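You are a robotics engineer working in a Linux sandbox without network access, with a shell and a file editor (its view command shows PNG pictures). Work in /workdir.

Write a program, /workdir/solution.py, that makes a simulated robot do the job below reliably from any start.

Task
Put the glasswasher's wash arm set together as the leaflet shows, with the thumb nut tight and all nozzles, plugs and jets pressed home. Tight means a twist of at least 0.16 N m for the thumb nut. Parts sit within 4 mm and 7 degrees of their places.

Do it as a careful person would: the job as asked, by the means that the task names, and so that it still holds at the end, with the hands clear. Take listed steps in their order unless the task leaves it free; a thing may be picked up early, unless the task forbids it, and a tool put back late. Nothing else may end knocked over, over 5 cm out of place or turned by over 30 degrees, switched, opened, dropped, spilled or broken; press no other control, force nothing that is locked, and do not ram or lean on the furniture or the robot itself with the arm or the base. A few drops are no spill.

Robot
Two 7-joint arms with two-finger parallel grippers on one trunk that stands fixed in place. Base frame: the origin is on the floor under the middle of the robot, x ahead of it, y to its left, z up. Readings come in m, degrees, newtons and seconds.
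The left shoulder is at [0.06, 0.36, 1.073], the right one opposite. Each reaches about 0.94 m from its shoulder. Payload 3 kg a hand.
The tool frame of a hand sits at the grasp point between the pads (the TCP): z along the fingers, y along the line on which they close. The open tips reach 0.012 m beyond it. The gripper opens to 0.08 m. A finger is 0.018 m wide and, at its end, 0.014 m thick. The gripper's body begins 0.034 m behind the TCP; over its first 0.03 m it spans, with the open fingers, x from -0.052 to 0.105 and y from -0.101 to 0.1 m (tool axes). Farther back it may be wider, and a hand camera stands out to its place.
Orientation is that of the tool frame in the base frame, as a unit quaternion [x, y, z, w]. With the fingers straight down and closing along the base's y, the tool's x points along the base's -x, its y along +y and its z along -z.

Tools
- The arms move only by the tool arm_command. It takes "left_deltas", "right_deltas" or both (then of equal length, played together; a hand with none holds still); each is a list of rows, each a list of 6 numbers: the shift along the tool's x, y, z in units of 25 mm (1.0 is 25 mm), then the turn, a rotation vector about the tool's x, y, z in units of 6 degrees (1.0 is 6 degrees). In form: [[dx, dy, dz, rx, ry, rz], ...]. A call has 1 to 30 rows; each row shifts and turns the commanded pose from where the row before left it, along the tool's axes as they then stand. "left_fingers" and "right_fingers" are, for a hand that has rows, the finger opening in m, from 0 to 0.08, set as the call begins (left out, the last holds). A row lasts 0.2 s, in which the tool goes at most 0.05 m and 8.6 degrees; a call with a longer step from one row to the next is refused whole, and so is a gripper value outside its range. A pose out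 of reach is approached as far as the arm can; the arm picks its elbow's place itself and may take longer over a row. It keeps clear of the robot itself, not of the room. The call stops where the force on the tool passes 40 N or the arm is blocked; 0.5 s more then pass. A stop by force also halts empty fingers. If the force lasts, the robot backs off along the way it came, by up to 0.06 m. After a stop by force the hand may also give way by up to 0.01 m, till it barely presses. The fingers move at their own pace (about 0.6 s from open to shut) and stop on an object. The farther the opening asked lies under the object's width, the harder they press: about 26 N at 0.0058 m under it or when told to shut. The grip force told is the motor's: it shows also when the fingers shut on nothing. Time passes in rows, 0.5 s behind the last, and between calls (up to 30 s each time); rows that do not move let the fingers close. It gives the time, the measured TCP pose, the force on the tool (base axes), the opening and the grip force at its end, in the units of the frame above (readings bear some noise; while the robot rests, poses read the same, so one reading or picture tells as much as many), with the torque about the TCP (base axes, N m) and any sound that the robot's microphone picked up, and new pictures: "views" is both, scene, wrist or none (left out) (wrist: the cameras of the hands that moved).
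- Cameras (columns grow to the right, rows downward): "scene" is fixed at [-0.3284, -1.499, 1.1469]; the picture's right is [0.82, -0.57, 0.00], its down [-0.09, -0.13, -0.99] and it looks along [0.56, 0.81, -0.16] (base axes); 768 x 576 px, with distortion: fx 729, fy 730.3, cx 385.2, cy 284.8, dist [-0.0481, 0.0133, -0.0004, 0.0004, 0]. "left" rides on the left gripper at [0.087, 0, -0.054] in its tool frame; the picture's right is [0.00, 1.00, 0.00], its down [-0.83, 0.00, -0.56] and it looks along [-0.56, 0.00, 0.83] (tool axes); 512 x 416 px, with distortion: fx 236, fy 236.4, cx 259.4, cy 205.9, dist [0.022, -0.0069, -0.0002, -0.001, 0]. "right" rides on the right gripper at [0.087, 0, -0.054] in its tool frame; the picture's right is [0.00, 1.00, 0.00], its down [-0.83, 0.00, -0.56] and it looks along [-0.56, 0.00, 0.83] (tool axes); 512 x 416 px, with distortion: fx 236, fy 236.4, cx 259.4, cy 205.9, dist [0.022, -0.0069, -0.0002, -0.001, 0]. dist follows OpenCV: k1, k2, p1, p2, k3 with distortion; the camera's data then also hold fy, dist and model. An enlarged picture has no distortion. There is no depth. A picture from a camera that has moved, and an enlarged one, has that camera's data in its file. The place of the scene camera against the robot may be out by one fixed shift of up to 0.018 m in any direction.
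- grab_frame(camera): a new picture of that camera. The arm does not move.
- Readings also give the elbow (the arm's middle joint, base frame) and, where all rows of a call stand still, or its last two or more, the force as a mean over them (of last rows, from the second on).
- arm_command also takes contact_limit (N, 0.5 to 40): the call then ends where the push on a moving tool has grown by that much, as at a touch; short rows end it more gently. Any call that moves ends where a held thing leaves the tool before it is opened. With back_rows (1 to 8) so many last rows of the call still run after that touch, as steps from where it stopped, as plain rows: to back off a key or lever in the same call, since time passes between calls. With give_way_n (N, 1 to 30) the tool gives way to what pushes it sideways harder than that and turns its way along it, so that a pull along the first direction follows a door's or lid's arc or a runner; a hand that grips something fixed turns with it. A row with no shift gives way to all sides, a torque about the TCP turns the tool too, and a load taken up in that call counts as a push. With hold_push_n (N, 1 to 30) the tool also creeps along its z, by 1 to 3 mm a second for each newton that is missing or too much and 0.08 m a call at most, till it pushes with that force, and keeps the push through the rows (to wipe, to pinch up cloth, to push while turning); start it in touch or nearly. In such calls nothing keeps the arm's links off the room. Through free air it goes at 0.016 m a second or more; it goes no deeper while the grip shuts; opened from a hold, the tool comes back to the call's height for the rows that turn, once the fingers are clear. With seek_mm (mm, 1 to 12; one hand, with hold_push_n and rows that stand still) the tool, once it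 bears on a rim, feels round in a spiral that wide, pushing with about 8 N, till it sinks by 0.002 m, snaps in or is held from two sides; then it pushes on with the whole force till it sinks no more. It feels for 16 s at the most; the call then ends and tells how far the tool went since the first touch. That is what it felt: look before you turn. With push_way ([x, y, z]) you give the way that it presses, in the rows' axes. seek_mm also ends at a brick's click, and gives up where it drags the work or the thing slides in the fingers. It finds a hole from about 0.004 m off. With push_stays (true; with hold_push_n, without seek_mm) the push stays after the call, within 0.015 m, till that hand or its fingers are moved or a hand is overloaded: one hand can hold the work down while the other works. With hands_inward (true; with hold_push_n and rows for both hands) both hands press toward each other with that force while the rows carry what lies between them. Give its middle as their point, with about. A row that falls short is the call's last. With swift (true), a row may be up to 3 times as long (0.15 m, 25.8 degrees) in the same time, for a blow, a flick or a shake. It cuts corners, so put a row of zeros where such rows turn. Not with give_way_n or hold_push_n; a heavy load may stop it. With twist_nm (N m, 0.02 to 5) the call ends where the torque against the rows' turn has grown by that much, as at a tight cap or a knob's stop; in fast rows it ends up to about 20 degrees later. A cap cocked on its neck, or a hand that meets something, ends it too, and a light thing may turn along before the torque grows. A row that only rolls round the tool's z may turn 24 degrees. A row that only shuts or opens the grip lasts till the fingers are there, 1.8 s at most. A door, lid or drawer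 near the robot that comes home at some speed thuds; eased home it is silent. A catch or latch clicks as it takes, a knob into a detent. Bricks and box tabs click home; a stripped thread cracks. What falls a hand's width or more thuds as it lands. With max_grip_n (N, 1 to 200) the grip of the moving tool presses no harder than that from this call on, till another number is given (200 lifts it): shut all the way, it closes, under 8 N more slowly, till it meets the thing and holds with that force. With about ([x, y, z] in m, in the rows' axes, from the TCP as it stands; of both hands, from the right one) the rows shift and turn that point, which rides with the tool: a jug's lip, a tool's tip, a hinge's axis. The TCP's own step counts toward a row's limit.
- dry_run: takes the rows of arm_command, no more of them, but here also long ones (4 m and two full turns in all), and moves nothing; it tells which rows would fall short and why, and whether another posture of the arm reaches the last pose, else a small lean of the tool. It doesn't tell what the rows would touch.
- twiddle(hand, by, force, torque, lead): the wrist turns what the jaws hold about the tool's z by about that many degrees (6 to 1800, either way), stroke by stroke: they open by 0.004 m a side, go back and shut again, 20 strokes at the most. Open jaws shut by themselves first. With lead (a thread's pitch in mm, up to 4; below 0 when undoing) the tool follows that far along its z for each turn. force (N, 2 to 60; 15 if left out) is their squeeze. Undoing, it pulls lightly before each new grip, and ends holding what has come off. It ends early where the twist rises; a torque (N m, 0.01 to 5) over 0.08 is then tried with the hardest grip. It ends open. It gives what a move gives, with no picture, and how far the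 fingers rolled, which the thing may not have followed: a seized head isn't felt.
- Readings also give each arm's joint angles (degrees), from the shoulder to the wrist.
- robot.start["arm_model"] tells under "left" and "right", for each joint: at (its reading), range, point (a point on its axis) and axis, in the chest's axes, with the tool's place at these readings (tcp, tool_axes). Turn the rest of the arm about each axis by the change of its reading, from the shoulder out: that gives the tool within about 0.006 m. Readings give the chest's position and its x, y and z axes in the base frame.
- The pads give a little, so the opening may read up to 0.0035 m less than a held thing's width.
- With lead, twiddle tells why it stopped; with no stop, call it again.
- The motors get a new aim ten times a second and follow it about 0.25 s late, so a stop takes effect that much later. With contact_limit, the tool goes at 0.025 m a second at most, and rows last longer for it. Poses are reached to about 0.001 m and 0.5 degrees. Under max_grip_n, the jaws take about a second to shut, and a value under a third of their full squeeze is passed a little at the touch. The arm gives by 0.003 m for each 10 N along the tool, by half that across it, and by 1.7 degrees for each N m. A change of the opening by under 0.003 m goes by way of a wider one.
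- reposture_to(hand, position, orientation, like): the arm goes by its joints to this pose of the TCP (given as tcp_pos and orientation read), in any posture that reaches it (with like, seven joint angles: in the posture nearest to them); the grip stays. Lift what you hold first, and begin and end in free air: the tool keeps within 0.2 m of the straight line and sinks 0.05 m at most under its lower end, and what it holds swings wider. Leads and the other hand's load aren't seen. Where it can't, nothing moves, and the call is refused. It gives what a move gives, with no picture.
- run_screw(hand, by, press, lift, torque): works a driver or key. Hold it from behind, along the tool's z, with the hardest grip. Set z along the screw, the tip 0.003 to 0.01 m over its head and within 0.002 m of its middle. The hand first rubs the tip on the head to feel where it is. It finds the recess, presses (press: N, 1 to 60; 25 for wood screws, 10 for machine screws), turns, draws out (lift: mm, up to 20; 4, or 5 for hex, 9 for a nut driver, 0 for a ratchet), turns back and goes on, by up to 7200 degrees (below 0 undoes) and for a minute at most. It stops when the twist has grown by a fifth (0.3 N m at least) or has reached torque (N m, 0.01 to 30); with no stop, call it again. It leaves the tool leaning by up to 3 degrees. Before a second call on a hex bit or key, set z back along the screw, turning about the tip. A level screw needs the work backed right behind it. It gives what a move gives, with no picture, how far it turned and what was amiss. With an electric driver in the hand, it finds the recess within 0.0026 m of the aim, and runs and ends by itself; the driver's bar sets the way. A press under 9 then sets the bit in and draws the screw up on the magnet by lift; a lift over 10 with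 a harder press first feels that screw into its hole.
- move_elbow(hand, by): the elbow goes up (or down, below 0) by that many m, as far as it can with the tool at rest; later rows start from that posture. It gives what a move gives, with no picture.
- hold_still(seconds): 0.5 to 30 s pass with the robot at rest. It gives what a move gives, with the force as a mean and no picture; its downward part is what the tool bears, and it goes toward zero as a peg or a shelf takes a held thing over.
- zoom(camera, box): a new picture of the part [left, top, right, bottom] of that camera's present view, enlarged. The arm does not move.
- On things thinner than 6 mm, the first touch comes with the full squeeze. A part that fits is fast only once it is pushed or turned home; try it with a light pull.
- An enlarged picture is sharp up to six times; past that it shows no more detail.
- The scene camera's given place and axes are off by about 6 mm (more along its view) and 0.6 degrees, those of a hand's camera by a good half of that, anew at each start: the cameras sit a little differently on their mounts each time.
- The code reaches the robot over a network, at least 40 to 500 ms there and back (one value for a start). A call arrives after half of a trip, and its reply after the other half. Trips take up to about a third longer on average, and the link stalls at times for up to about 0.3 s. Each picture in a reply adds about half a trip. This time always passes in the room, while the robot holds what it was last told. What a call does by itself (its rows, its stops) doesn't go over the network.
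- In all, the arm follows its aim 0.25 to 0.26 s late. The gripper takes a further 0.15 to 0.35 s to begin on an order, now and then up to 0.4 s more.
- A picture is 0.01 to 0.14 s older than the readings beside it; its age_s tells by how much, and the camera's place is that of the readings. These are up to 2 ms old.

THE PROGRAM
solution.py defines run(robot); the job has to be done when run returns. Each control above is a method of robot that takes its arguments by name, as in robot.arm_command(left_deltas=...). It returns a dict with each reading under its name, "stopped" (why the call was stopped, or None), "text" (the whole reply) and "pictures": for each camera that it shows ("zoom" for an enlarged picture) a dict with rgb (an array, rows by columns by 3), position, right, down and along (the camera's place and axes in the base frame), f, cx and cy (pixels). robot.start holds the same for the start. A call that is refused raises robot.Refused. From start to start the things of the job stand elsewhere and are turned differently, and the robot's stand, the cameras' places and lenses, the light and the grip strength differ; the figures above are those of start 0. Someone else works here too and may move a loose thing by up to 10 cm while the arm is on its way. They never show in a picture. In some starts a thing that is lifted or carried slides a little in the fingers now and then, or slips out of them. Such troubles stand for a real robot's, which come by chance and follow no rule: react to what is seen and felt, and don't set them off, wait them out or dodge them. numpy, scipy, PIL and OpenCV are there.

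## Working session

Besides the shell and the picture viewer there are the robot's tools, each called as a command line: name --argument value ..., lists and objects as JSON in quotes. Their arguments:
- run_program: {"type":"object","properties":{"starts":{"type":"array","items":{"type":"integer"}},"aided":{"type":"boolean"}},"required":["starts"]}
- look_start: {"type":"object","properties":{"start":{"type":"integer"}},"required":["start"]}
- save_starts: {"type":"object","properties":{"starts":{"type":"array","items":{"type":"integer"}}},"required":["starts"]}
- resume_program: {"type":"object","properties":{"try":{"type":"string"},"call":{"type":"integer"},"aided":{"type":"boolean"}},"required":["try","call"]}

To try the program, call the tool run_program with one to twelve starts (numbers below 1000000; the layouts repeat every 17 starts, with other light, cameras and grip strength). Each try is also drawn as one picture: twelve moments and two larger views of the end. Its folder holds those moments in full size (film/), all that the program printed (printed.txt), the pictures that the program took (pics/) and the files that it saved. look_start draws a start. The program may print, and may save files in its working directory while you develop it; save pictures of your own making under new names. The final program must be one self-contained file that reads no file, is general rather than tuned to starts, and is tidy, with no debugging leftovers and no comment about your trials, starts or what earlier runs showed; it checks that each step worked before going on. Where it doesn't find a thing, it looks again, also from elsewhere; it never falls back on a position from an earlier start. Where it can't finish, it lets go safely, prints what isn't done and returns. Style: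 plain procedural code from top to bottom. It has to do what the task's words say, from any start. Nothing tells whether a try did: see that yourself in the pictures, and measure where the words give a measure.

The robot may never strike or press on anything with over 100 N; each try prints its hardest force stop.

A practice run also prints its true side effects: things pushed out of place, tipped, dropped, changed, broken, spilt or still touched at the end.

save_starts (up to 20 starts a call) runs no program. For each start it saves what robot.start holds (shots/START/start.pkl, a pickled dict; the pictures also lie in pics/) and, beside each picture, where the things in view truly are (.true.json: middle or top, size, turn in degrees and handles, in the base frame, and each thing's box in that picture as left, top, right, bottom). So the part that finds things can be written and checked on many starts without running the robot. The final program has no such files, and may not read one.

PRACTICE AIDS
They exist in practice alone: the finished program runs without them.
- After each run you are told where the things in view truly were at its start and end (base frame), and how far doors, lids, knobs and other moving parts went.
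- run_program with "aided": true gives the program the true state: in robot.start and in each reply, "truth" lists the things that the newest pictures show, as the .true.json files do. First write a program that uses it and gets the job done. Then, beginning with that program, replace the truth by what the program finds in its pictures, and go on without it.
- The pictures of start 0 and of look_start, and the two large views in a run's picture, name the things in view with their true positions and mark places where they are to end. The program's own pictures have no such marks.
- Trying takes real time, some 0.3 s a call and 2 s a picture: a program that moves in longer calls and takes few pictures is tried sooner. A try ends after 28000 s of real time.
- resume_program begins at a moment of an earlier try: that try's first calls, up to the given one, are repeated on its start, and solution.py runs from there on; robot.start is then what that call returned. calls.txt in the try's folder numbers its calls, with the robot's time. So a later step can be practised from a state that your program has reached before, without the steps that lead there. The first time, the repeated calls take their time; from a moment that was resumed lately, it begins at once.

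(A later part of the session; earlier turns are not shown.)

```bash
cd /workdir; dev/mk.sh; awk 'length>120 {print FILENAME": "FNR": "$0}' src/*; cat dev/ed.py; cat src/10_base.py src/20_motion.py src/30_camera.py
```

```text
2466 solution.py
src/35_shapes.py: 39:     profile = [(stem - 1.2, 0), (stem, 1.2), (stem, shoulder), (head, shoulder + 0.01), (head, height - 3), (crown, height)]
src/35_shapes.py: 50:         cheek = [(11.7 * side, 16.01), (11.7 * side, 22.7), (15.8 * side, 27.2), (16.4 * side, 27.2), (16.4 * side, 16.01)]
src/35_shapes.py: 53:         boxes += [np.sort([(inner * side, -12, 16), (16.4 * side, 12, top)], axis=0) for inner, top in ((11.7, 22.7), (14.8, 25.8))]
src/40_fit.py: 149:     return offsets, peak * here ** 4 / (here ** 4 + faint ** 4) * (here / slope.max(axis=1, keepdims=True).clip(1e-6)) ** 0.5
src/65_survey.py: 112:         fits = [fit(SHAPES["wash arm"], start, near, (2, 2, 1), (0, 0, 24), blockers=others_near(wash)) for start in starts]
src/65_survey.py: 154:     """Spots on the table and the trays, as (cost, point). Roomy ones near this point and far from the edge come first."""
src/70_plan.py: 127:     """A cost for having the wash arm at this bearing: its ends should be alike in reach and not hang over loose parts."""
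src/80_handle.py: 254:             tools = [spin @ arm["place"] @ pinch(radius * level(end), hand_rotation(facing, pitch), tips) for spin in spins]
def sub(f,a,b,n=1):
    p='/workdir/src/'+f+'.py' if '/' not in f else f
    import glob
    if '/' not in f: p=glob.glob('/workdir/src/'+f+'*.py')[0]
    s=open(p).read(); assert s.count(a)==n,(f,s.count(a),a); open(p,'w').write(s.replace(a,b))
def fun(f,name,new):
    import glob,re
    p=glob.glob('/workdir/src/'+f+'*.py')[0]; s=open(p).read()
    m=re.search(r'^def '+name+r'\(.*?(?=^\S|\Z)',s,re.S|re.M); assert m,name
    old=m.group(0); tail=old[len(old.rstrip('\n')):]
    open(p,'w').write(s[:m.start()]+(new.strip('\n')+tail if new.strip() else '')+s[m.end():])
"""Puts the glasswasher's wash arm set together.

Lengths are metres and angles degrees. A pose is a 4 x 4 matrix in the base frame.
"""
import itertools

import cv2
import numpy as np
from scipy.ndimage import binary_fill_holes
from scipy.spatial import KDTree
from scipy.spatial.transform import Rotation

MM = 0.001
HANDS = ("left", "right")
SIDE = {"left": 1, "right": -1}
OTHER = {"left": "right", "right": "left"}
UP = np.array([0.0, 0.0, 1.0])
FINGERS_DOWN = np.diag([-1.0, 1.0, -1.0])

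# What is known of the robot and of the bench. run() fills both.
rig = {}
bench = {}


class Trouble(Exception):
    """A step did not work."""


def first(entry):
    return entry[0]


def second(entry):
    return entry[1]


# ---------------------------------------------------------------- geometry

def unit(v):
    v = np.asarray(v, float)
    return v / max(np.linalg.norm(v), 1e-12)


def turn(axis, degrees):
    return Rotation.from_rotvec(unit(axis) * np.radians(degrees)).as_matrix()


def turn_between(a, b):
    """The least rotation that takes direction a to direction b."""
    axis = np.cross(a, b)
    if np.linalg.norm(axis) < 1e-9:
        axis = np.cross(a, [0.6, 0.64, 0.48])
    return turn(axis, angle_between(a, b))


def angle_between(a, b):
    return np.degrees(np.arccos(np.clip(unit(a) @ unit(b), -1, 1)))


def rotation_vector(rotation):
    return Rotation.from_matrix(rotation).as_rotvec(degrees=True)


def wrap(angle, period=360):
    return (angle + period / 2) % period - period / 2


def bearing(v):
    return np.degrees(np.arctan2(v[1], v[0]))


def level(yaw):
    """The level unit vector with this bearing."""
    return turn(UP, yaw)[:, 0]


def pose(position=(0, 0, 0), rotation=np.eye(3)):
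    result = np.eye(4)
    result[:3, :3] = rotation
    result[:3, 3] = position
    return result


def inverse(p):
    return pose(-p[:3, :3].T @ p[:3, 3], p[:3, :3].T)


def apply(p, points):
    return np.asarray(points, float) @ p[:3, :3].T + p[:3, 3]


def shifted(p, by):
    return pose(p[:3, 3] + by, p[:3, :3])


def distance(a, b):
    return np.linalg.norm(a[:3, 3] - b[:3, 3])


def hand_rotation(yaw=0, pitch=0, roll=0):
    """Fingers down. Yaw is the way the camera faces, and pitch lifts its gaze."""
    return turn(UP, yaw) @ FINGERS_DOWN @ turn([0, 1, 0], -pitch) @ turn([1, 0, 0], roll)


# ---------------------------------------------------------------- moving the arms

def call(control, **arguments):
    reply = getattr(rig["robot"], control)(**arguments)
    if "left_tcp_pos" in reply:
        rig["reading"] = reply
    rig["snaps"] += "snap" in str(reply.get("heard"))
    return reply


def tcp(hand):
    reading = rig["reading"]
    return pose(reading[hand + "_tcp_pos"], Rotation.from_quat(reading[hand + "_orientation"]).as_matrix())


def opening(hand):
    return rig["reading"][hand + "_grip_width"]


def squeeze(hand):
    return rig["reading"][hand + "_finger_force"]


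def force(hand):
    return np.array(rig["reading"][hand + "_ft_force"])


def shoulder(hand):
    return np.array(rig["reading"]["chest position"]) + [0.06, 0.36 * SIDE[hand], 0]


def stretch(hand, goal):
    """How far the wrist is from the shoulder at this pose. The arm is straight at 0.72 m."""
    wrist = goal[:3, 3] - 0.207 * goal[:3, 2] - shoulder(hand)
    along = wrist @ goal[:3, 2]
    return np.hypot(along, np.linalg.norm(wrist - along * goal[:3, 2]) - 0.088)


def wrist_bend(hand, goal):
    """How far the hand is bent down from the line of the forearm, with the elbow up. The joint ends at -33 degrees."""
    along, length = goal[:3, 2], stretch(hand, goal)
    wrist = goal[:3, 3] - 0.207 * along - shoulder(hand)
    outward = unit(wrist * [1, 1, 0])
    wrist -= 0.088 * unit(wrist - (wrist @ along) * along)
    hand_slope, arm_slope = (np.arctan2(-v[2], v @ outward) for v in (along, wrist))
    return np.degrees(hand_slope - arm_slope - np.arccos(min((length ** 2 + 0.0476) / (0.7856 * length), 1))) - 12


def heading(hand, goal):
    """The hand's yaw, counted through the range of its last joint."""
    quaternion = Rotation.from_matrix(goal[:3, :3] @ FINGERS_DOWN).as_quat()
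    middle = bearing(goal[:3, 3] - shoulder(hand)) - 45 * SIDE[hand]
    return middle + wrap(np.degrees(2 * np.arctan2(quaternion[2], quaternion[3])) - middle)


def line(hand, start, goal, pace=0.04, swing=8.0):
    """Poses along the straight way from start to goal, turning the way the wrist can."""
    yaws = [heading(hand, p) for p in (start, goal)]
    leans = [rotation_vector(turn(UP, -yaw) @ p[:3, :3] @ FINGERS_DOWN) for yaw, p in zip(yaws, (start, goal))]
    angle = np.hypot(yaws[1] - yaws[0], np.linalg.norm(leans[1] - leans[0]))
    count = int(np.ceil(max(distance(start, goal) / pace, angle / swing, 1)))
    poses = []
    for share in np.arange(1, count + 1) / count:
        lean = Rotation.from_rotvec(leans[0] + share * (leans[1] - leans[0]), degrees=True).as_matrix()
        rotation = turn(UP, yaws[0] + share * (yaws[1] - yaws[0])) @ lean @ FINGERS_DOWN
        poses.append(pose(start[:3, 3] + share * (goal[:3, 3] - start[:3, 3]), rotation))
    return poses


def path(hand, start, goals, pace=0.04, swing=8.0):
    poses = [start]
    for goal in goals:
        poses += line(hand, poses[-1], goal, pace, swing)
    return poses


def rows_of(poses):
    """The rows through these poses, and where they end. The robot rounds each row, so the next makes up for that."""
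    rows, here = [], poses[0]
    for goal in poses[1:]:
        step = inverse(here) @ goal
        shift, rotation = step[:3, 3].round(4), rotation_vector(step[:3, :3]).round(2)
        rows.append([*map(float, shift / 0.025), *map(float, rotation / 6)])
        here = here @ pose(shift, Rotation.from_rotvec(rotation, degrees=True).as_matrix())
    return rows, here


def move(hand, *goals, pace=0.04, swing=8.0, rest=0, fingers=None, **options):
    """Moves the hand in straight lines through the goals. Returns why it stopped early, or None."""
    rows, end = rows_of(path(hand, rig["aim"][hand], goals, pace, swing))
    rows += [[0.0] * 6] * rest
    if fingers is not None:
        options[hand + "_fingers"] = float(np.clip(fingers, 0, 0.08))
    stopped = None
    while rows and not stopped:
        reply = call("arm_command", **{hand + "_deltas": rows[:30]}, **options)
        stopped = reply["stopped"] or ("out of reach" if "out of reach" in reply["text"] else None)
        rows = rows[30:]
    strayed = distance(tcp(hand), end) > 6 * MM
    rig["aim"][hand] = tcp(hand) if stopped or strayed or "hold_push_n" in options else end
    return stopped


def fail_at(hand, tool, reason):
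    """Notes a pose as one to be shunned in later plans, and reports the trouble."""
    rig["failed"][hand].append(tool)
    raise Trouble(reason)


def ease_down(hand, goal, lifts):
    """Comes down on the goal in steps (mm above it). Each makes up for part of the error that the last one left."""
    for lift in lifts:
        stopped = move(hand, shifted(goal, lift * MM * UP), rest=1)
        if stopped:
            fail_at(hand, goal, f"the {hand} hand was stopped on its way down ({stopped})")
        aim, here = rig["aim"][hand], tcp(hand)
        error = np.concatenate([(here - aim)[:3, 3], rotation_vector(here[:3, :3] @ aim[:3, :3].T)])
        rig["aim"][hand] = nudged(aim, error * (0.5 if lift > 10 else 0.25), np.eye(3))


def push_down(hand, newtons):
    """Presses straight down for a moment."""
    move(hand, rig["aim"][hand], rest=8, hold_push_n=newtons, push_way=[float(v) for v in -tcp(hand)[2, :3]])


def lift_hand(hand, height, **options):
    return move(hand, shifted(rig["aim"][hand], height * UP), pace=0.012, rest=1, **options)


def set_fingers(hand, width, **options):
    move(hand, rig["aim"][hand], fingers=width, **options)
    return opening(hand)


# ---------------------------------------------------------------- cameras

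def given_pose(picture):
    axes = np.column_stack([picture["right"], picture["down"], picture["along"]])
    return pose(picture["position"], Rotation.from_matrix(axes).as_matrix())


def view_of(hand, picture):
    """A picture with its camera's corrected pose, the pose of the hand, and the fingers and the load in front of it."""
    given = given_pose(picture)
    tool, load = given @ inverse(rig["mount"][hand]), load_of(hand)
    in_front = [(fingers_shape(opening(hand)), tool)]
    if load:
        in_front.append((SHAPES[load["kind"]], tool @ load["in hand"]))
    rgb = np.ascontiguousarray(picture["rgb"])
    f, middle = picture["f"], np.array([picture["cx"], picture["cy"]])
    if "dist" in picture:
        lens = np.array([[f, 0, middle[0]], [0, picture["fy"], middle[1]], [0, 0, 1]])
        plain = np.array([[f, 0, middle[0]], [0, f, middle[1]], [0, 0, 1]])
        rgb = cv2.undistort(rgb, lens, np.array(picture["dist"], float), None, plain)
    return {"hand": hand, "rgb": rgb, "f": f, "middle": middle, "camera": given @ rig["correction"][hand],
            "tool": tool, "in front": in_front}


def camera_at(hand, tool):
    return tool @ rig["mount"][hand] @ rig["correction"][hand]


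def project(view, points):
    local = apply(inverse(view["camera"]), points)
    return local[..., :2] / np.maximum(local[..., 2:], 0.01) * view["f"] + view["middle"]


def rays(view, pixels):
    flat = (np.asarray(pixels, float) - view["middle"]) / view["f"]
    return np.concatenate([flat, np.ones_like(flat[..., :1])], axis=-1) @ view["camera"][:3, :3].T


def at_height(view, pixels, z):
    origin, ray = view["camera"][:3, 3], rays(view, pixels)
    return origin + ray * ((z - origin[2]) / np.minimum(ray[..., 2:], -1e-3))


def look(hand, points, margin=0.01):
    """An enlarged picture that takes in these points and a margin round them."""
    lens = rig["lens"][hand]
    size = np.array(lens["rgb"].shape[1::-1], float)
    local = apply(inverse(camera_at(hand, tcp(hand))), np.reshape(points, (-1, 3)))
    depth = np.maximum(local[:, 2:], 0.03)
    pixels = local[:, :2] / depth * lens["f"] + [lens["cx"], lens["cy"]]
    spare = margin / depth * lens["f"]
    low = np.clip((pixels - spare).min(axis=0), 0, size)
    high = np.clip((pixels + spare).max(axis=0), 0, size)
    half = size * np.clip(((high - low) / size).max(), 1 / 6, 1) / 2
    middle = np.clip((low + high) / 2, half, size - half)
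    box = [int(round(v)) for v in (*(middle - half), *(middle + half))]
    return view_of(hand, call("zoom", camera=hand, box=box)["pictures"]["zoom"])


def look_over(hand):
    """The part of the camera's field that the fingers leave free, pieced together from enlargements."""
    lens = rig["lens"][hand]
    height, width = lens["rgb"].shape[:2]
    across, down = int(0.42 * width), int(0.42 * height)
    tiles = []
    for left, top in itertools.product((width // 2 - across + 2, width // 2 - 2), (0, down - 4)):
        box = [left, top, left + across, top + down]
        tiles.append(view_of(hand, call("zoom", camera=hand, box=box)["pictures"]["zoom"]))
    whole = dict(tiles[0], rgb=np.zeros((int(1.95 * height), int(1.96 * width), 3), np.float32))
    for tile in tiles:
        scale = whole["f"] / tile["f"]
        placing = np.column_stack([scale * np.eye(2), whole["middle"] - scale * tile["middle"]])
        size = whole["rgb"].shape[1::-1]
        piece = cv2.warpAffine(tile["rgb"], placing, size, borderMode=cv2.BORDER_REPLICATE).astype(np.float32)
        covered = cv2.warpAffine(np.ones(tile["rgb"].shape[:2], np.uint8), placing, size, flags=cv2.INTER_NEAREST) > 0
        shared = covered & (whole["rgb"].min(axis=-1) > 10)
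        gain = np.median(whole["rgb"][shared] / (piece[shared] + 0.5)) if shared.any() else 1
        whole["rgb"][covered] = gain * piece[covered]
    return dict(whole, rgb=np.uint8(whole["rgb"].round().clip(0, 255)))


def look_wide(hand):
    return view_of(hand, call("grab_frame", camera=hand)["pictures"][hand])


def calibrate(hand):
    """Finds the camera's colour cast, and how it really sits on the hand from the way it sees the open fingers."""
    lens = rig["lens"][hand] = call("grab_frame", camera=hand)["pictures"][hand]
    mount = rig["mount"][hand] = inverse(tcp(hand)) @ given_pose(lens)
    rig["correction"][hand] = np.eye(4)
    colours = np.float32(lens["rgb"]).reshape(-1, 3)
    greys = colours[(colours.max(axis=1) < 250) & (colours.min(axis=1) > np.maximum(0.7 * colours.max(axis=1), 40))]
    rig["white"][hand] = np.median(greys.mean(axis=1, keepdims=True) / greys, axis=0)
    fingers = dict(fingers_shape(opening(hand)), boxes=[])
    views = []
    for edges in np.split(fingers["lines"], 2):
        view = look(hand, apply(tcp(hand), edges), 10 * MM)
        views.append({"rgb": view["rgb"], "f": view["f"], "middle": view["middle"], "camera": mount, "in front": []})
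    seen, support = fit(fingers, np.eye(4), views, (9, 9, 16), 0.5, mount[:3, :3])
    rig["correction"][hand] = inverse(seen @ mount) @ mount
    return support > 0.6
```

```bash
cd /workdir; cat src/35_shapes.py; sed -n 138,152p src/40_fit.py; cat src/65_survey.py; sed -n 124,135p src/70_plan.py
```

```text
# ---------------------------------------------------------------- the shapes of things (mm)

def make_shape(profile=(), rims=(), lines=(), boxes=(), holes=()):
    """A shape in its own frame: z is up and the origin is in the middle of its underside.

    profile: (radius, z) of a turned body; boxes: (low corner, high corner); holes: (x, radius, floor z).
    Its visible edges are the profile's outline, rims (x, radius, z) and lines (one end, other end).
    """
    parts = {"profile": profile, "rims": rims, "lines": lines, "boxes": boxes, "holes": holes}
    return {name: np.array(value, float) * MM for name, value in parts.items()}


def on_both_fingers(points, width):
    one = np.array(points) + [0, width / 2 / MM, 0]
    return np.concatenate([one, one * [1, -1, 1]])


def finger_blocks(width):
    """Boxes round the two fingers (tool frame) when they are this far apart."""
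    blocks = [[(-9.5, -1, -7.5), (9.5, 15, 12)], [(-10.5, 8, -15), (10.5, 21, -7)], [(-11, 11, -34), (11, 27, -15)]]
    return np.sort(on_both_fingers(blocks, width), axis=1)


def fingers_shape(width):
    """The two fingers, with the edges of theirs that the hand's camera sees."""
    edges = [[(6.50, -1.26, 10.59), (6.51, 8.06, 10.84)], [(9.11, 9.41, 6.17), (9.11, 9.47, -6.02)],
             [(8.55, 8.00, -6.87), (-8.55, 7.99, -6.90)], [(-9.30, 7.59, -6.10), (-9.30, 0.50, -5.91)],
             [(-8.86, 0.22, -5.83), (-8.64, 0.05, -0.27)], [(-8.92, 8.41, -7.32), (-10.05, 16.38, -21.19)],
             [(9.05, 16.10, -7.34), (10.42, 23.65, -20.71)]]
    return make_shape(lines=on_both_fingers(edges, width), boxes=finger_blocks(width))


def turned_shape(profile, rims, bore=None):
    return make_shape(profile, [(0, radius, z) for radius, z in rims], holes=[(0, bore, -1)] if bore else ())


def peg_shape(stem, shoulder, head, crown, height, dot=None):
    """A head on a stem, given by their radii and the heights where the head begins and ends."""
    profile = [(stem - 1.2, 0), (stem, 1.2), (stem, shoulder), (head, shoulder + 0.01), (head, height - 3), (crown, height)]
    return turned_shape(profile, profile[:2] + profile[3:] + ([(dot, height)] if dot else []))


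def bar_shape(length, width, height, holes, saddle=False):
    """An arm along x. Its holes are (distance from the middle, radius) on either side of the bore."""
    low, high = (-length / 2, -width / 2, 0), (length / 2, width / 2, height)
    corners = [np.where(choice, high, low) for choice in itertools.product((0, 1), repeat=3)]
    lines = [(corners[i], corners[i + k]) for i in range(8) for k in (1, 2, 4) if not i & k]
    boxes = [(low, high)]
    for side in (-1, 1) if saddle else ():
        cheek = [(11.7 * side, 16.01), (11.7 * side, 22.7), (15.8 * side, 27.2), (16.4 * side, 27.2), (16.4 * side, 16.01)]
        lines += [((x, -12, z), (x, 12, z)) for x, z in cheek[:2] + cheek[3:]]
        lines += [((a[0], y, a[1]), (b[0], y, b[1])) for y in (-12, 12) for a, b in zip(cheek, cheek[1:])]
        boxes += [np.sort([(inner * side, -12, 16), (16.4 * side, 12, top)], axis=0) for inner, top in ((11.7, 22.7), (14.8, 25.8))]
    holes = [(0, 7.4, -1)] + [(side * x, radius, 4) for side in (-1, 1) for x, radius in holes]
    return make_shape(rims=[(x, radius, height) for x, radius, _ in holes], lines=lines, boxes=boxes, holes=holes)


SPINDLE = [(7, 34.01), (7, 79), (5.7, 81), (3.7, 81.01), (3.7, 92.6), (2.95, 94)]
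SHAPES = {
    "hub": turned_shape([(78, 0), (78, 3), (71.5, 12), (20.3, 12.01), (20.3, 30), (18, 34), *SPINDLE],
                        [(78, 3), (71.5, 12), (20.3, 12.02), (18, 34), (7, 34.02), (5.7, 81), (2.95, 94)]),
    "spindle": turned_shape(SPINDLE, [(5.7, 81), (2.95, 94)]),
    "strainer": turned_shape([(28.8, 0), (28.8, 20)], [(28.8, 0), (28.8, 20), (22.7, 20)], 20.6),
    "ring": turned_shape([(14.9, 0), (14.9, 8)], [(14.9, 0), (14.9, 8), (7.45, 7)], 7.45),
    "wash arm": bar_shape(292, 32, 16, [(40, 4.7), (69, 4.7), (98, 4.7), (130, 7.15)], saddle=True),
    "rinse arm": bar_shape(244, 21.6, 14, [(58, 3.8), (108, 3.8)]),
    "nut": turned_shape([(10.8, 0), (10.8, 16), (16.6, 16.01), (16.6, 25.8), (14.5, 28)],
                        [(10.8, 0), (16.6, 16.02), (16.6, 25.8), (14.5, 28)]),
    "nozzle": peg_shape(4.5, 10, 7.5, 5.7, 25, 2.95),
    "plug": peg_shape(6.9, 10, 11, 9.4, 23),
    "jet": peg_shape(3.5, 9, 6.1, 4.1, 23, 1.15),
}
COUNTS = {"hub": 1, "wash arm": 1, "rinse arm": 1, "strainer": 1, "nozzle": 6, "plug": 2, "jet": 4, "nut": 1, "ring": 2}
PEGS = ("nozzle", "plug", "jet")
ARMS = ("wash arm", "rinse arm")

# The leaflet: what goes on the spindle, with the height of its seat, and then which holes of which arm the pegs take.
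STACK = (("strainer", 12), ("ring", 34), ("wash arm", 42), ("rinse arm", 58), ("ring", 72), ("nut", 81))
HOLES = {"nozzle": ("wash arm", (40, 69, 98)), "plug": ("wash arm", (130,)), "jet": ("rinse arm", (58, 108))}
BOSS_SHOULDER = 30 * MM
SPINDLE_SHOULDER = 79 * MM
SPINDLE_TOP = 94 * MM
# How far a mounted arm tilts under a light push.
ARM_PLAY = 3.1


def edges_near(view, pixels, normals, reach):
    """Offsets (pixels) and strengths (0 to 1) of the edges that cross each point's normal."""
    steps = np.arange(-reach - 2, reach + 3)
    across = pixels[:, None] + steps[None, :, None] * normals[:, None]
    along = (normals[:, ::-1] * [1, -1])[:, None]
    profile = sum(sample(smooth(view), across + shift * along) for shift in (-2, 0, 2)) / 3
    slope = np.sqrt(((profile[:, 2:] - profile[:, :-2]) ** 2).mean(axis=-1)) / 2
    before, here, after = slope[:, :-2], slope[:, 1:-1], slope[:, 2:]
    peak = (here > before) & (here >= after)
    offsets = steps[2:-2] + np.where(peak, (after - before) / np.maximum(4 * here - 2 * before - 2 * after, 1e-6), 0)
    faint = FAINT * (profile[:, 2:-2].mean(axis=-1) + 40)
    return offsets, peak * here ** 4 / (here ** 4 + faint ** 4) * (here / slope.max(axis=1, keepdims=True).clip(1e-6)) ** 0.5


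def refine(shape, place, views, spread, axes, blockers, anchor):
# ---------------------------------------------------------------- looking round the bench

def tray_in(view):
    """The pose of the green tray on this hand's side, going by its outline and its known size, or None."""
    green = cv2.morphologyEx(np.uint8(coloured(view, "tray")), cv2.MORPH_OPEN, np.ones((3, 3)))
    span = int(view["f"] / 22)
    count, labels, stats, middles = cv2.connectedComponentsWithStats(
        cv2.morphologyEx(green, cv2.MORPH_CLOSE, np.ones((span, span))))
    eye, guess = view["camera"][:3, 3], shoulder(view["hand"])[2] - 0.32
    ours = [label for label in range(1, count) if stats[label, 4] > (0.2 * view["f"]) ** 2
            and at_height(view, middles[label], guess)[1] * SIDE[view["hand"]] > 0.05]
    if not ours:
        return None
    points = at_height(view, np.argwhere(labels == max(ours, key=lambda label: stats[label, 4]))[:, ::-1], guess)
    middle, size, angle = cv2.minAreaRect(np.float32(points[:, :2] / MM))
    scale = 2 * TRAY_HALF.sum() / (sum(size) * MM)
    return pose(eye + (np.array([*middle, guess / MM]) * MM - eye) * scale - TRAY_RIM * UP, turn(UP, wrap(angle, 90)))


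def measure_tray(view):
    """The pose of the tray on this hand's side, closely."""
    seen = tray_in(view)
    return bench["trays"][view["hand"]] if seen is None else fit(TRAY, seen, [view], (6, 6, 8), (0, 0, 1))[0]


def follow_tray(view):
    """The pose of the tray on this hand's side, which someone may have moved since it was measured."""
    known, seen = bench["trays"][view["hand"]], tray_in(view)
    starts = [known] if seen is None else [known, pose([*seen[:2, 3], known[2, 3]], seen[:3, :3])]
    place, support = max((fit(TRAY, start, [view], (8, 8, 0), (0, 0, 2)) for start in starts), key=second)
    return place if support > 0.5 and distance(place, known) > 8 * MM else known


def look_down_on(hand, point):
    """Takes the hand's camera high above this point of the table."""
    rotation = hand_rotation(0, -10)
    eye = point + [-0.09, 0, 0.48]
    go(hand, pose(eye - rotation @ rig["mount"][hand][:3, 3], rotation))


def views_from_above(shift):
    """Each hand looks down on its tray, and then on the middle of the bench."""
    views = []
    for hand in sorted(HANDS, key=lambda hand: SIDE[hand] * tcp(hand)[1, 3]):
        look_down_on(hand, bench["trays"][hand][:3, 3] + shift)
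    for hand in HANDS:
        views.append(look_over(hand))
        look_down_on(hand, bench["station"][:3, 3] + shift + [-0.02, 0.05 * SIDE[hand], 0])
        views.append(look_over(hand))
        look_down_on(hand, bench["trays"][hand][:3, 3] + shift)
    return views


def others_near(thing):
    """The shapes and places of the things that may hide part of this one."""
    near = [other for other in standing(but=thing) if distance(other["place"], thing["place"]) < 0.16]
    return [(SHAPES[other["kind"]], other["place"]) for other in near]


def note_spin(arm, place):
    """Notes the turn of the two arms, which the saddle keeps together."""
    wash = mounted("wash arm")[0]
    put_at(wash, wash["place"] @ pose(rotation=turn(UP, wrap(bearing(place[:3, 0]) - bearing(arm["place"][:3, 0])))))


def follow_arm(arm, view, spin=12):
    """Finds a mounted arm, which may have turned by so many degrees. Notes the turn and returns its pose."""
    place, support = fit(SHAPES[arm["kind"]], arm["place"], [view], (4, 1, 0.5), (1, 2, spin),
                         arm["place"][:3, :3], others_near(arm))
    if support < 0.5:
        raise Trouble(f"the {arm['kind']} is not where it was")
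    note_spin(arm, place)
    return place


def empty_holes(kind):
    """The seats for this kind of peg that are still to be filled, as (arm, pose). Inner ones come first."""
    holes = []
    for arm, x, side in itertools.product(mounted(HOLES[kind][0]), HOLES[kind][1], (-1, 1)):
        seat = arm["place"] @ pose([side * x * MM, 0, section_of(arm["kind"])[1] - stem_of(kind)])
        if all(distance(seat, peg["place"]) > 0.01 for peg in mounted(kind)):
            holes.append((arm, seat))
    return holes


def shows(view, thing):
    """Whether a loose thing's middle lies in a view, and not behind the hub or what is on it."""
    screens = [other for other in standing() if other.get("on") or other["kind"] == "hub"]
    return sample(np.float32(~hidden(view, screens)), project(view, middle_of(thing))[None, None]).item() > 0.5


def still_there(thing, views):
    """Whether a loose thing may be taken to be where it was. Pegs in plain sight are rather looked for anew."""
    kind = thing["kind"]
    views = [view for view in nearest(views, middle_of(thing), 3) if shows(view, thing)]
    for view in views if kind not in PEGS else ():
        place, support = fit(SHAPES[kind], thing["place"], [view], (3, 3, 1), 1, blockers=others_near(thing))
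        if support * colour_match(kind, place, view) > 0.6:
            return True
    return not views


def recheck_hub(hub, views):
    """Notes where the hub is now, how its arms are turned and which pegs have come to stand in their holes."""
    sure, place = max(find_large("hub", views, []), key=first)
    if sure > 0.4 and distance(place, hub["place"]) > 5 * MM:
        put_at(hub, place)
    hub["measured"] = False
    near = nearest(views, hub["place"][:3, 3])
    for wash in mounted("wash arm"):
        starts = [wash["place"] @ pose(rotation=turn(UP, spin)) for spin in (0, 45, -45, 90)]
        fits = [fit(SHAPES["wash arm"], start, near, (2, 2, 1), (0, 0, 24), blockers=others_near(wash)) for start in starts]
        note_spin(wash, max(fits, key=second)[0])
    for kind in PEGS:
        for arm, seat in empty_holes(kind):
            if any(colour_match(kind, seat, view) == 1 for view in near):
                bench["things"].append({"kind": kind, "place": seat, "on": arm})


def recognise(views):
    """Brings up to date what is known of the hub and of all loose parts."""
    for hub in things_of("hub"):
        recheck_hub(hub, views)
    for thing in standing():
        if thing["kind"] != "hub" and not thing.get("on") and not still_there(thing, views):
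            forget(thing)
    for kind, count in COUNTS.items():
        for find in (find_small,) if kind in PEGS else (find_large, find_small) if kind == "nut" else (find_large,):
            missing = count - len(things_of(kind))
            found = sorted(find(kind, views, standing()), key=first, reverse=True) if missing > 0 else []
            bench["things"] += [{"kind": kind, "place": place} for sure, place in found[:missing]
                                if sure > (0.6 if kind in ARMS else 0.5)]


def missing_parts():
    return [kind for kind, count in COUNTS.items() if len(things_of(kind)) < count]


def survey():
    """Looks the bench over, from up to three sets of places until every part is accounted for."""
    for _ in range(3):
        bench["surveys"] += 1
        views = views_from_above(0.05 * level(137 * bench["surveys"]) * (bench["surveys"] > 1))
        if bench["things"]:
            note_trays({view["hand"]: follow_tray(view) for view in views[::2]})
        else:
            furnish({view["hand"]: measure_tray(view) for view in views[::2]})
        recognise(views)
        if not missing_parts():
            return


def free_spots(near):
    """Spots on the table and the trays, as (cost, point). Roomy ones near this point and far from the edge come first."""
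    xs, ys = np.meshgrid(np.arange(-0.15, 0.3, 0.025), np.arange(-0.55, 0.56, 0.025))
    spots = apply(bench["station"], np.column_stack([xs.ravel(), ys.ravel(), np.zeros(xs.size)]))
    spots[:, 2] = floor_at(spots)
    rooms = KDTree(obstacles()[:, :2]).query(spots[:, :2])[0]
    costs = 4 * np.clip(1 - rooms / 0.07, 0, 1) ** 2 + 2 * np.linalg.norm(spots - near, axis=1)
    costs += 1.5 * (~on_table(spots, 0.13) & (spots[:, 2] == bench["table"]))
    for hub in things_of("hub"):
        costs += 30 * np.clip(0.21 - np.linalg.norm(spots - hub["place"][:3, 3], axis=1), 0, 1)
    return sorted(zip(costs[rooms > 0.03], spots[rooms > 0.03]), key=first)


def feel_height(hand, tool, leeway):
    """Lowers the fingertips until they touch, and lifts them again. Returns how far above this pose that was."""
    move(hand, shifted(tool, -leeway * UP), pace=1 * MM, contact_limit=3)
    if force(hand)[2] < 1.5:
        move(hand, shifted(tool, -leeway * UP), pace=1 * MM, contact_limit=3)
    height = (tcp(hand) - tool)[2, 3]
    lift_hand(hand, 0.05)
    if height < 1.5 * MM - leeway:
        raise Trouble("the fingertips felt nothing where they should have")
    return height


def feel_table():
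    """Takes the table's height from a light touch of the fingertips."""
    hand, points = "left", obstacles()
    spots = free_spots(bench["trays"][hand][:3, 3] * [0.8, 1, 1])[:12]
    tools = [pose(spot + 12 * MM * UP, hand_rotation(yaw)) for _, spot in spots for yaw in (0, -45)]
    tool = min(tools, key=lambda tool: effort(hand, tool, 0.01, points))
    travel(hand, shifted(tool, 14 * MM * UP), 0.01)
    error = feel_height(hand, tool, 10 * MM) * UP
    furnish({side: shifted(tray, error) for side, tray in bench["trays"].items()})
    for thing in bench["things"]:
        thing["place"] = shifted(thing["place"], error)


def outlooks_on_hub():
    """The hand that is best placed to look at the hub, and two poses for it on opposite sides."""
    if not things_of("hub"):
        raise Trouble("the hub is not to be seen")
    middle = things_of("hub")[0]["place"][:3, 3]
    hand = min(HANDS, key=lambda hand: np.linalg.norm(shoulder(hand) - middle) + bool(load_of(hand)))
    yaw = bearing(middle - shoulder(hand)) - 20 * SIDE[hand]
    return hand, [pose(middle + 0.17 * UP, hand_rotation(yaw + side)) for side in (-85, 85)]


def measure_hub():
    """Finds the hub's axis closely, from two opposite sides, so that the camera's errors cancel."""
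    hand, outlooks = outlooks_on_hub()
    hub, views = things_of("hub")[0], []
    for outlook in outlooks:
        travel(hand, outlook)
        views.append(look(hand, apply(hub["place"], [*circle(0.075, 0.012), SPINDLE_TOP * UP]), 6 * MM))
    start = pose([*hub["place"][:2, 3], bench["table"]])
    place, support = fit(SHAPES["hub"], start, views, (6, 6, 0), 0, blockers=others_near(hub))
    if support < 0.38:
        raise Trouble("the hub is not where it was")
    put_at(hub, place)
    hub["measured"] = True


def get_ready():
    """Calibrates the hand cameras and finds the two trays."""
    trays = {}
    for hand in HANDS:
        for ahead, across in ((0.36, 0.27), (0.42, 0.36), (0.3, 0.2)):
            outlook = pose([ahead, across * SIDE[hand], shoulder(hand)[2] + 0.09], hand_rotation())
            move(hand, shifted(tcp(hand), max(outlook[2, 3] - tcp(hand)[2, 3], 0) * UP), outlook, rest=2, fingers=0.08)
            trays[hand] = tray_in(look_wide(hand)) if calibrate(hand) else None
            if trays[hand] is not None:
                break
        else:
            raise Trouble(f"the {hand} camera does not see its fingers and its tray")
    furnish(trays)


def spread_cost(seat, yaw):
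    """A cost for having the wash arm at this bearing: its ends should be alike in reach and not hang over loose parts."""
    place = pose(seat[:3, 3], turn(UP, yaw))
    reach = abs(level(yaw) @ unit((seat[:3, 3] - shoulder("right")) * [1, 1, 0]))
    covered = 0
    for thing in bench["things"]:
        if thing["kind"] in (*PEGS, "ring", "nut") and not thing.get("on"):
            x, y = np.abs(apply(inverse(place), thing["place"][:3, 3])[:2])
            covered += min(np.hypot(max(x - 0.146, 0), y), np.hypot(x, max(y - 0.122, 0))) < 0.055
    return 4 * reach ** 2 + 0.4 * covered + crowding(gap(bounds("wash arm")[None], place, bench["leaflet"]), 0.02)
```

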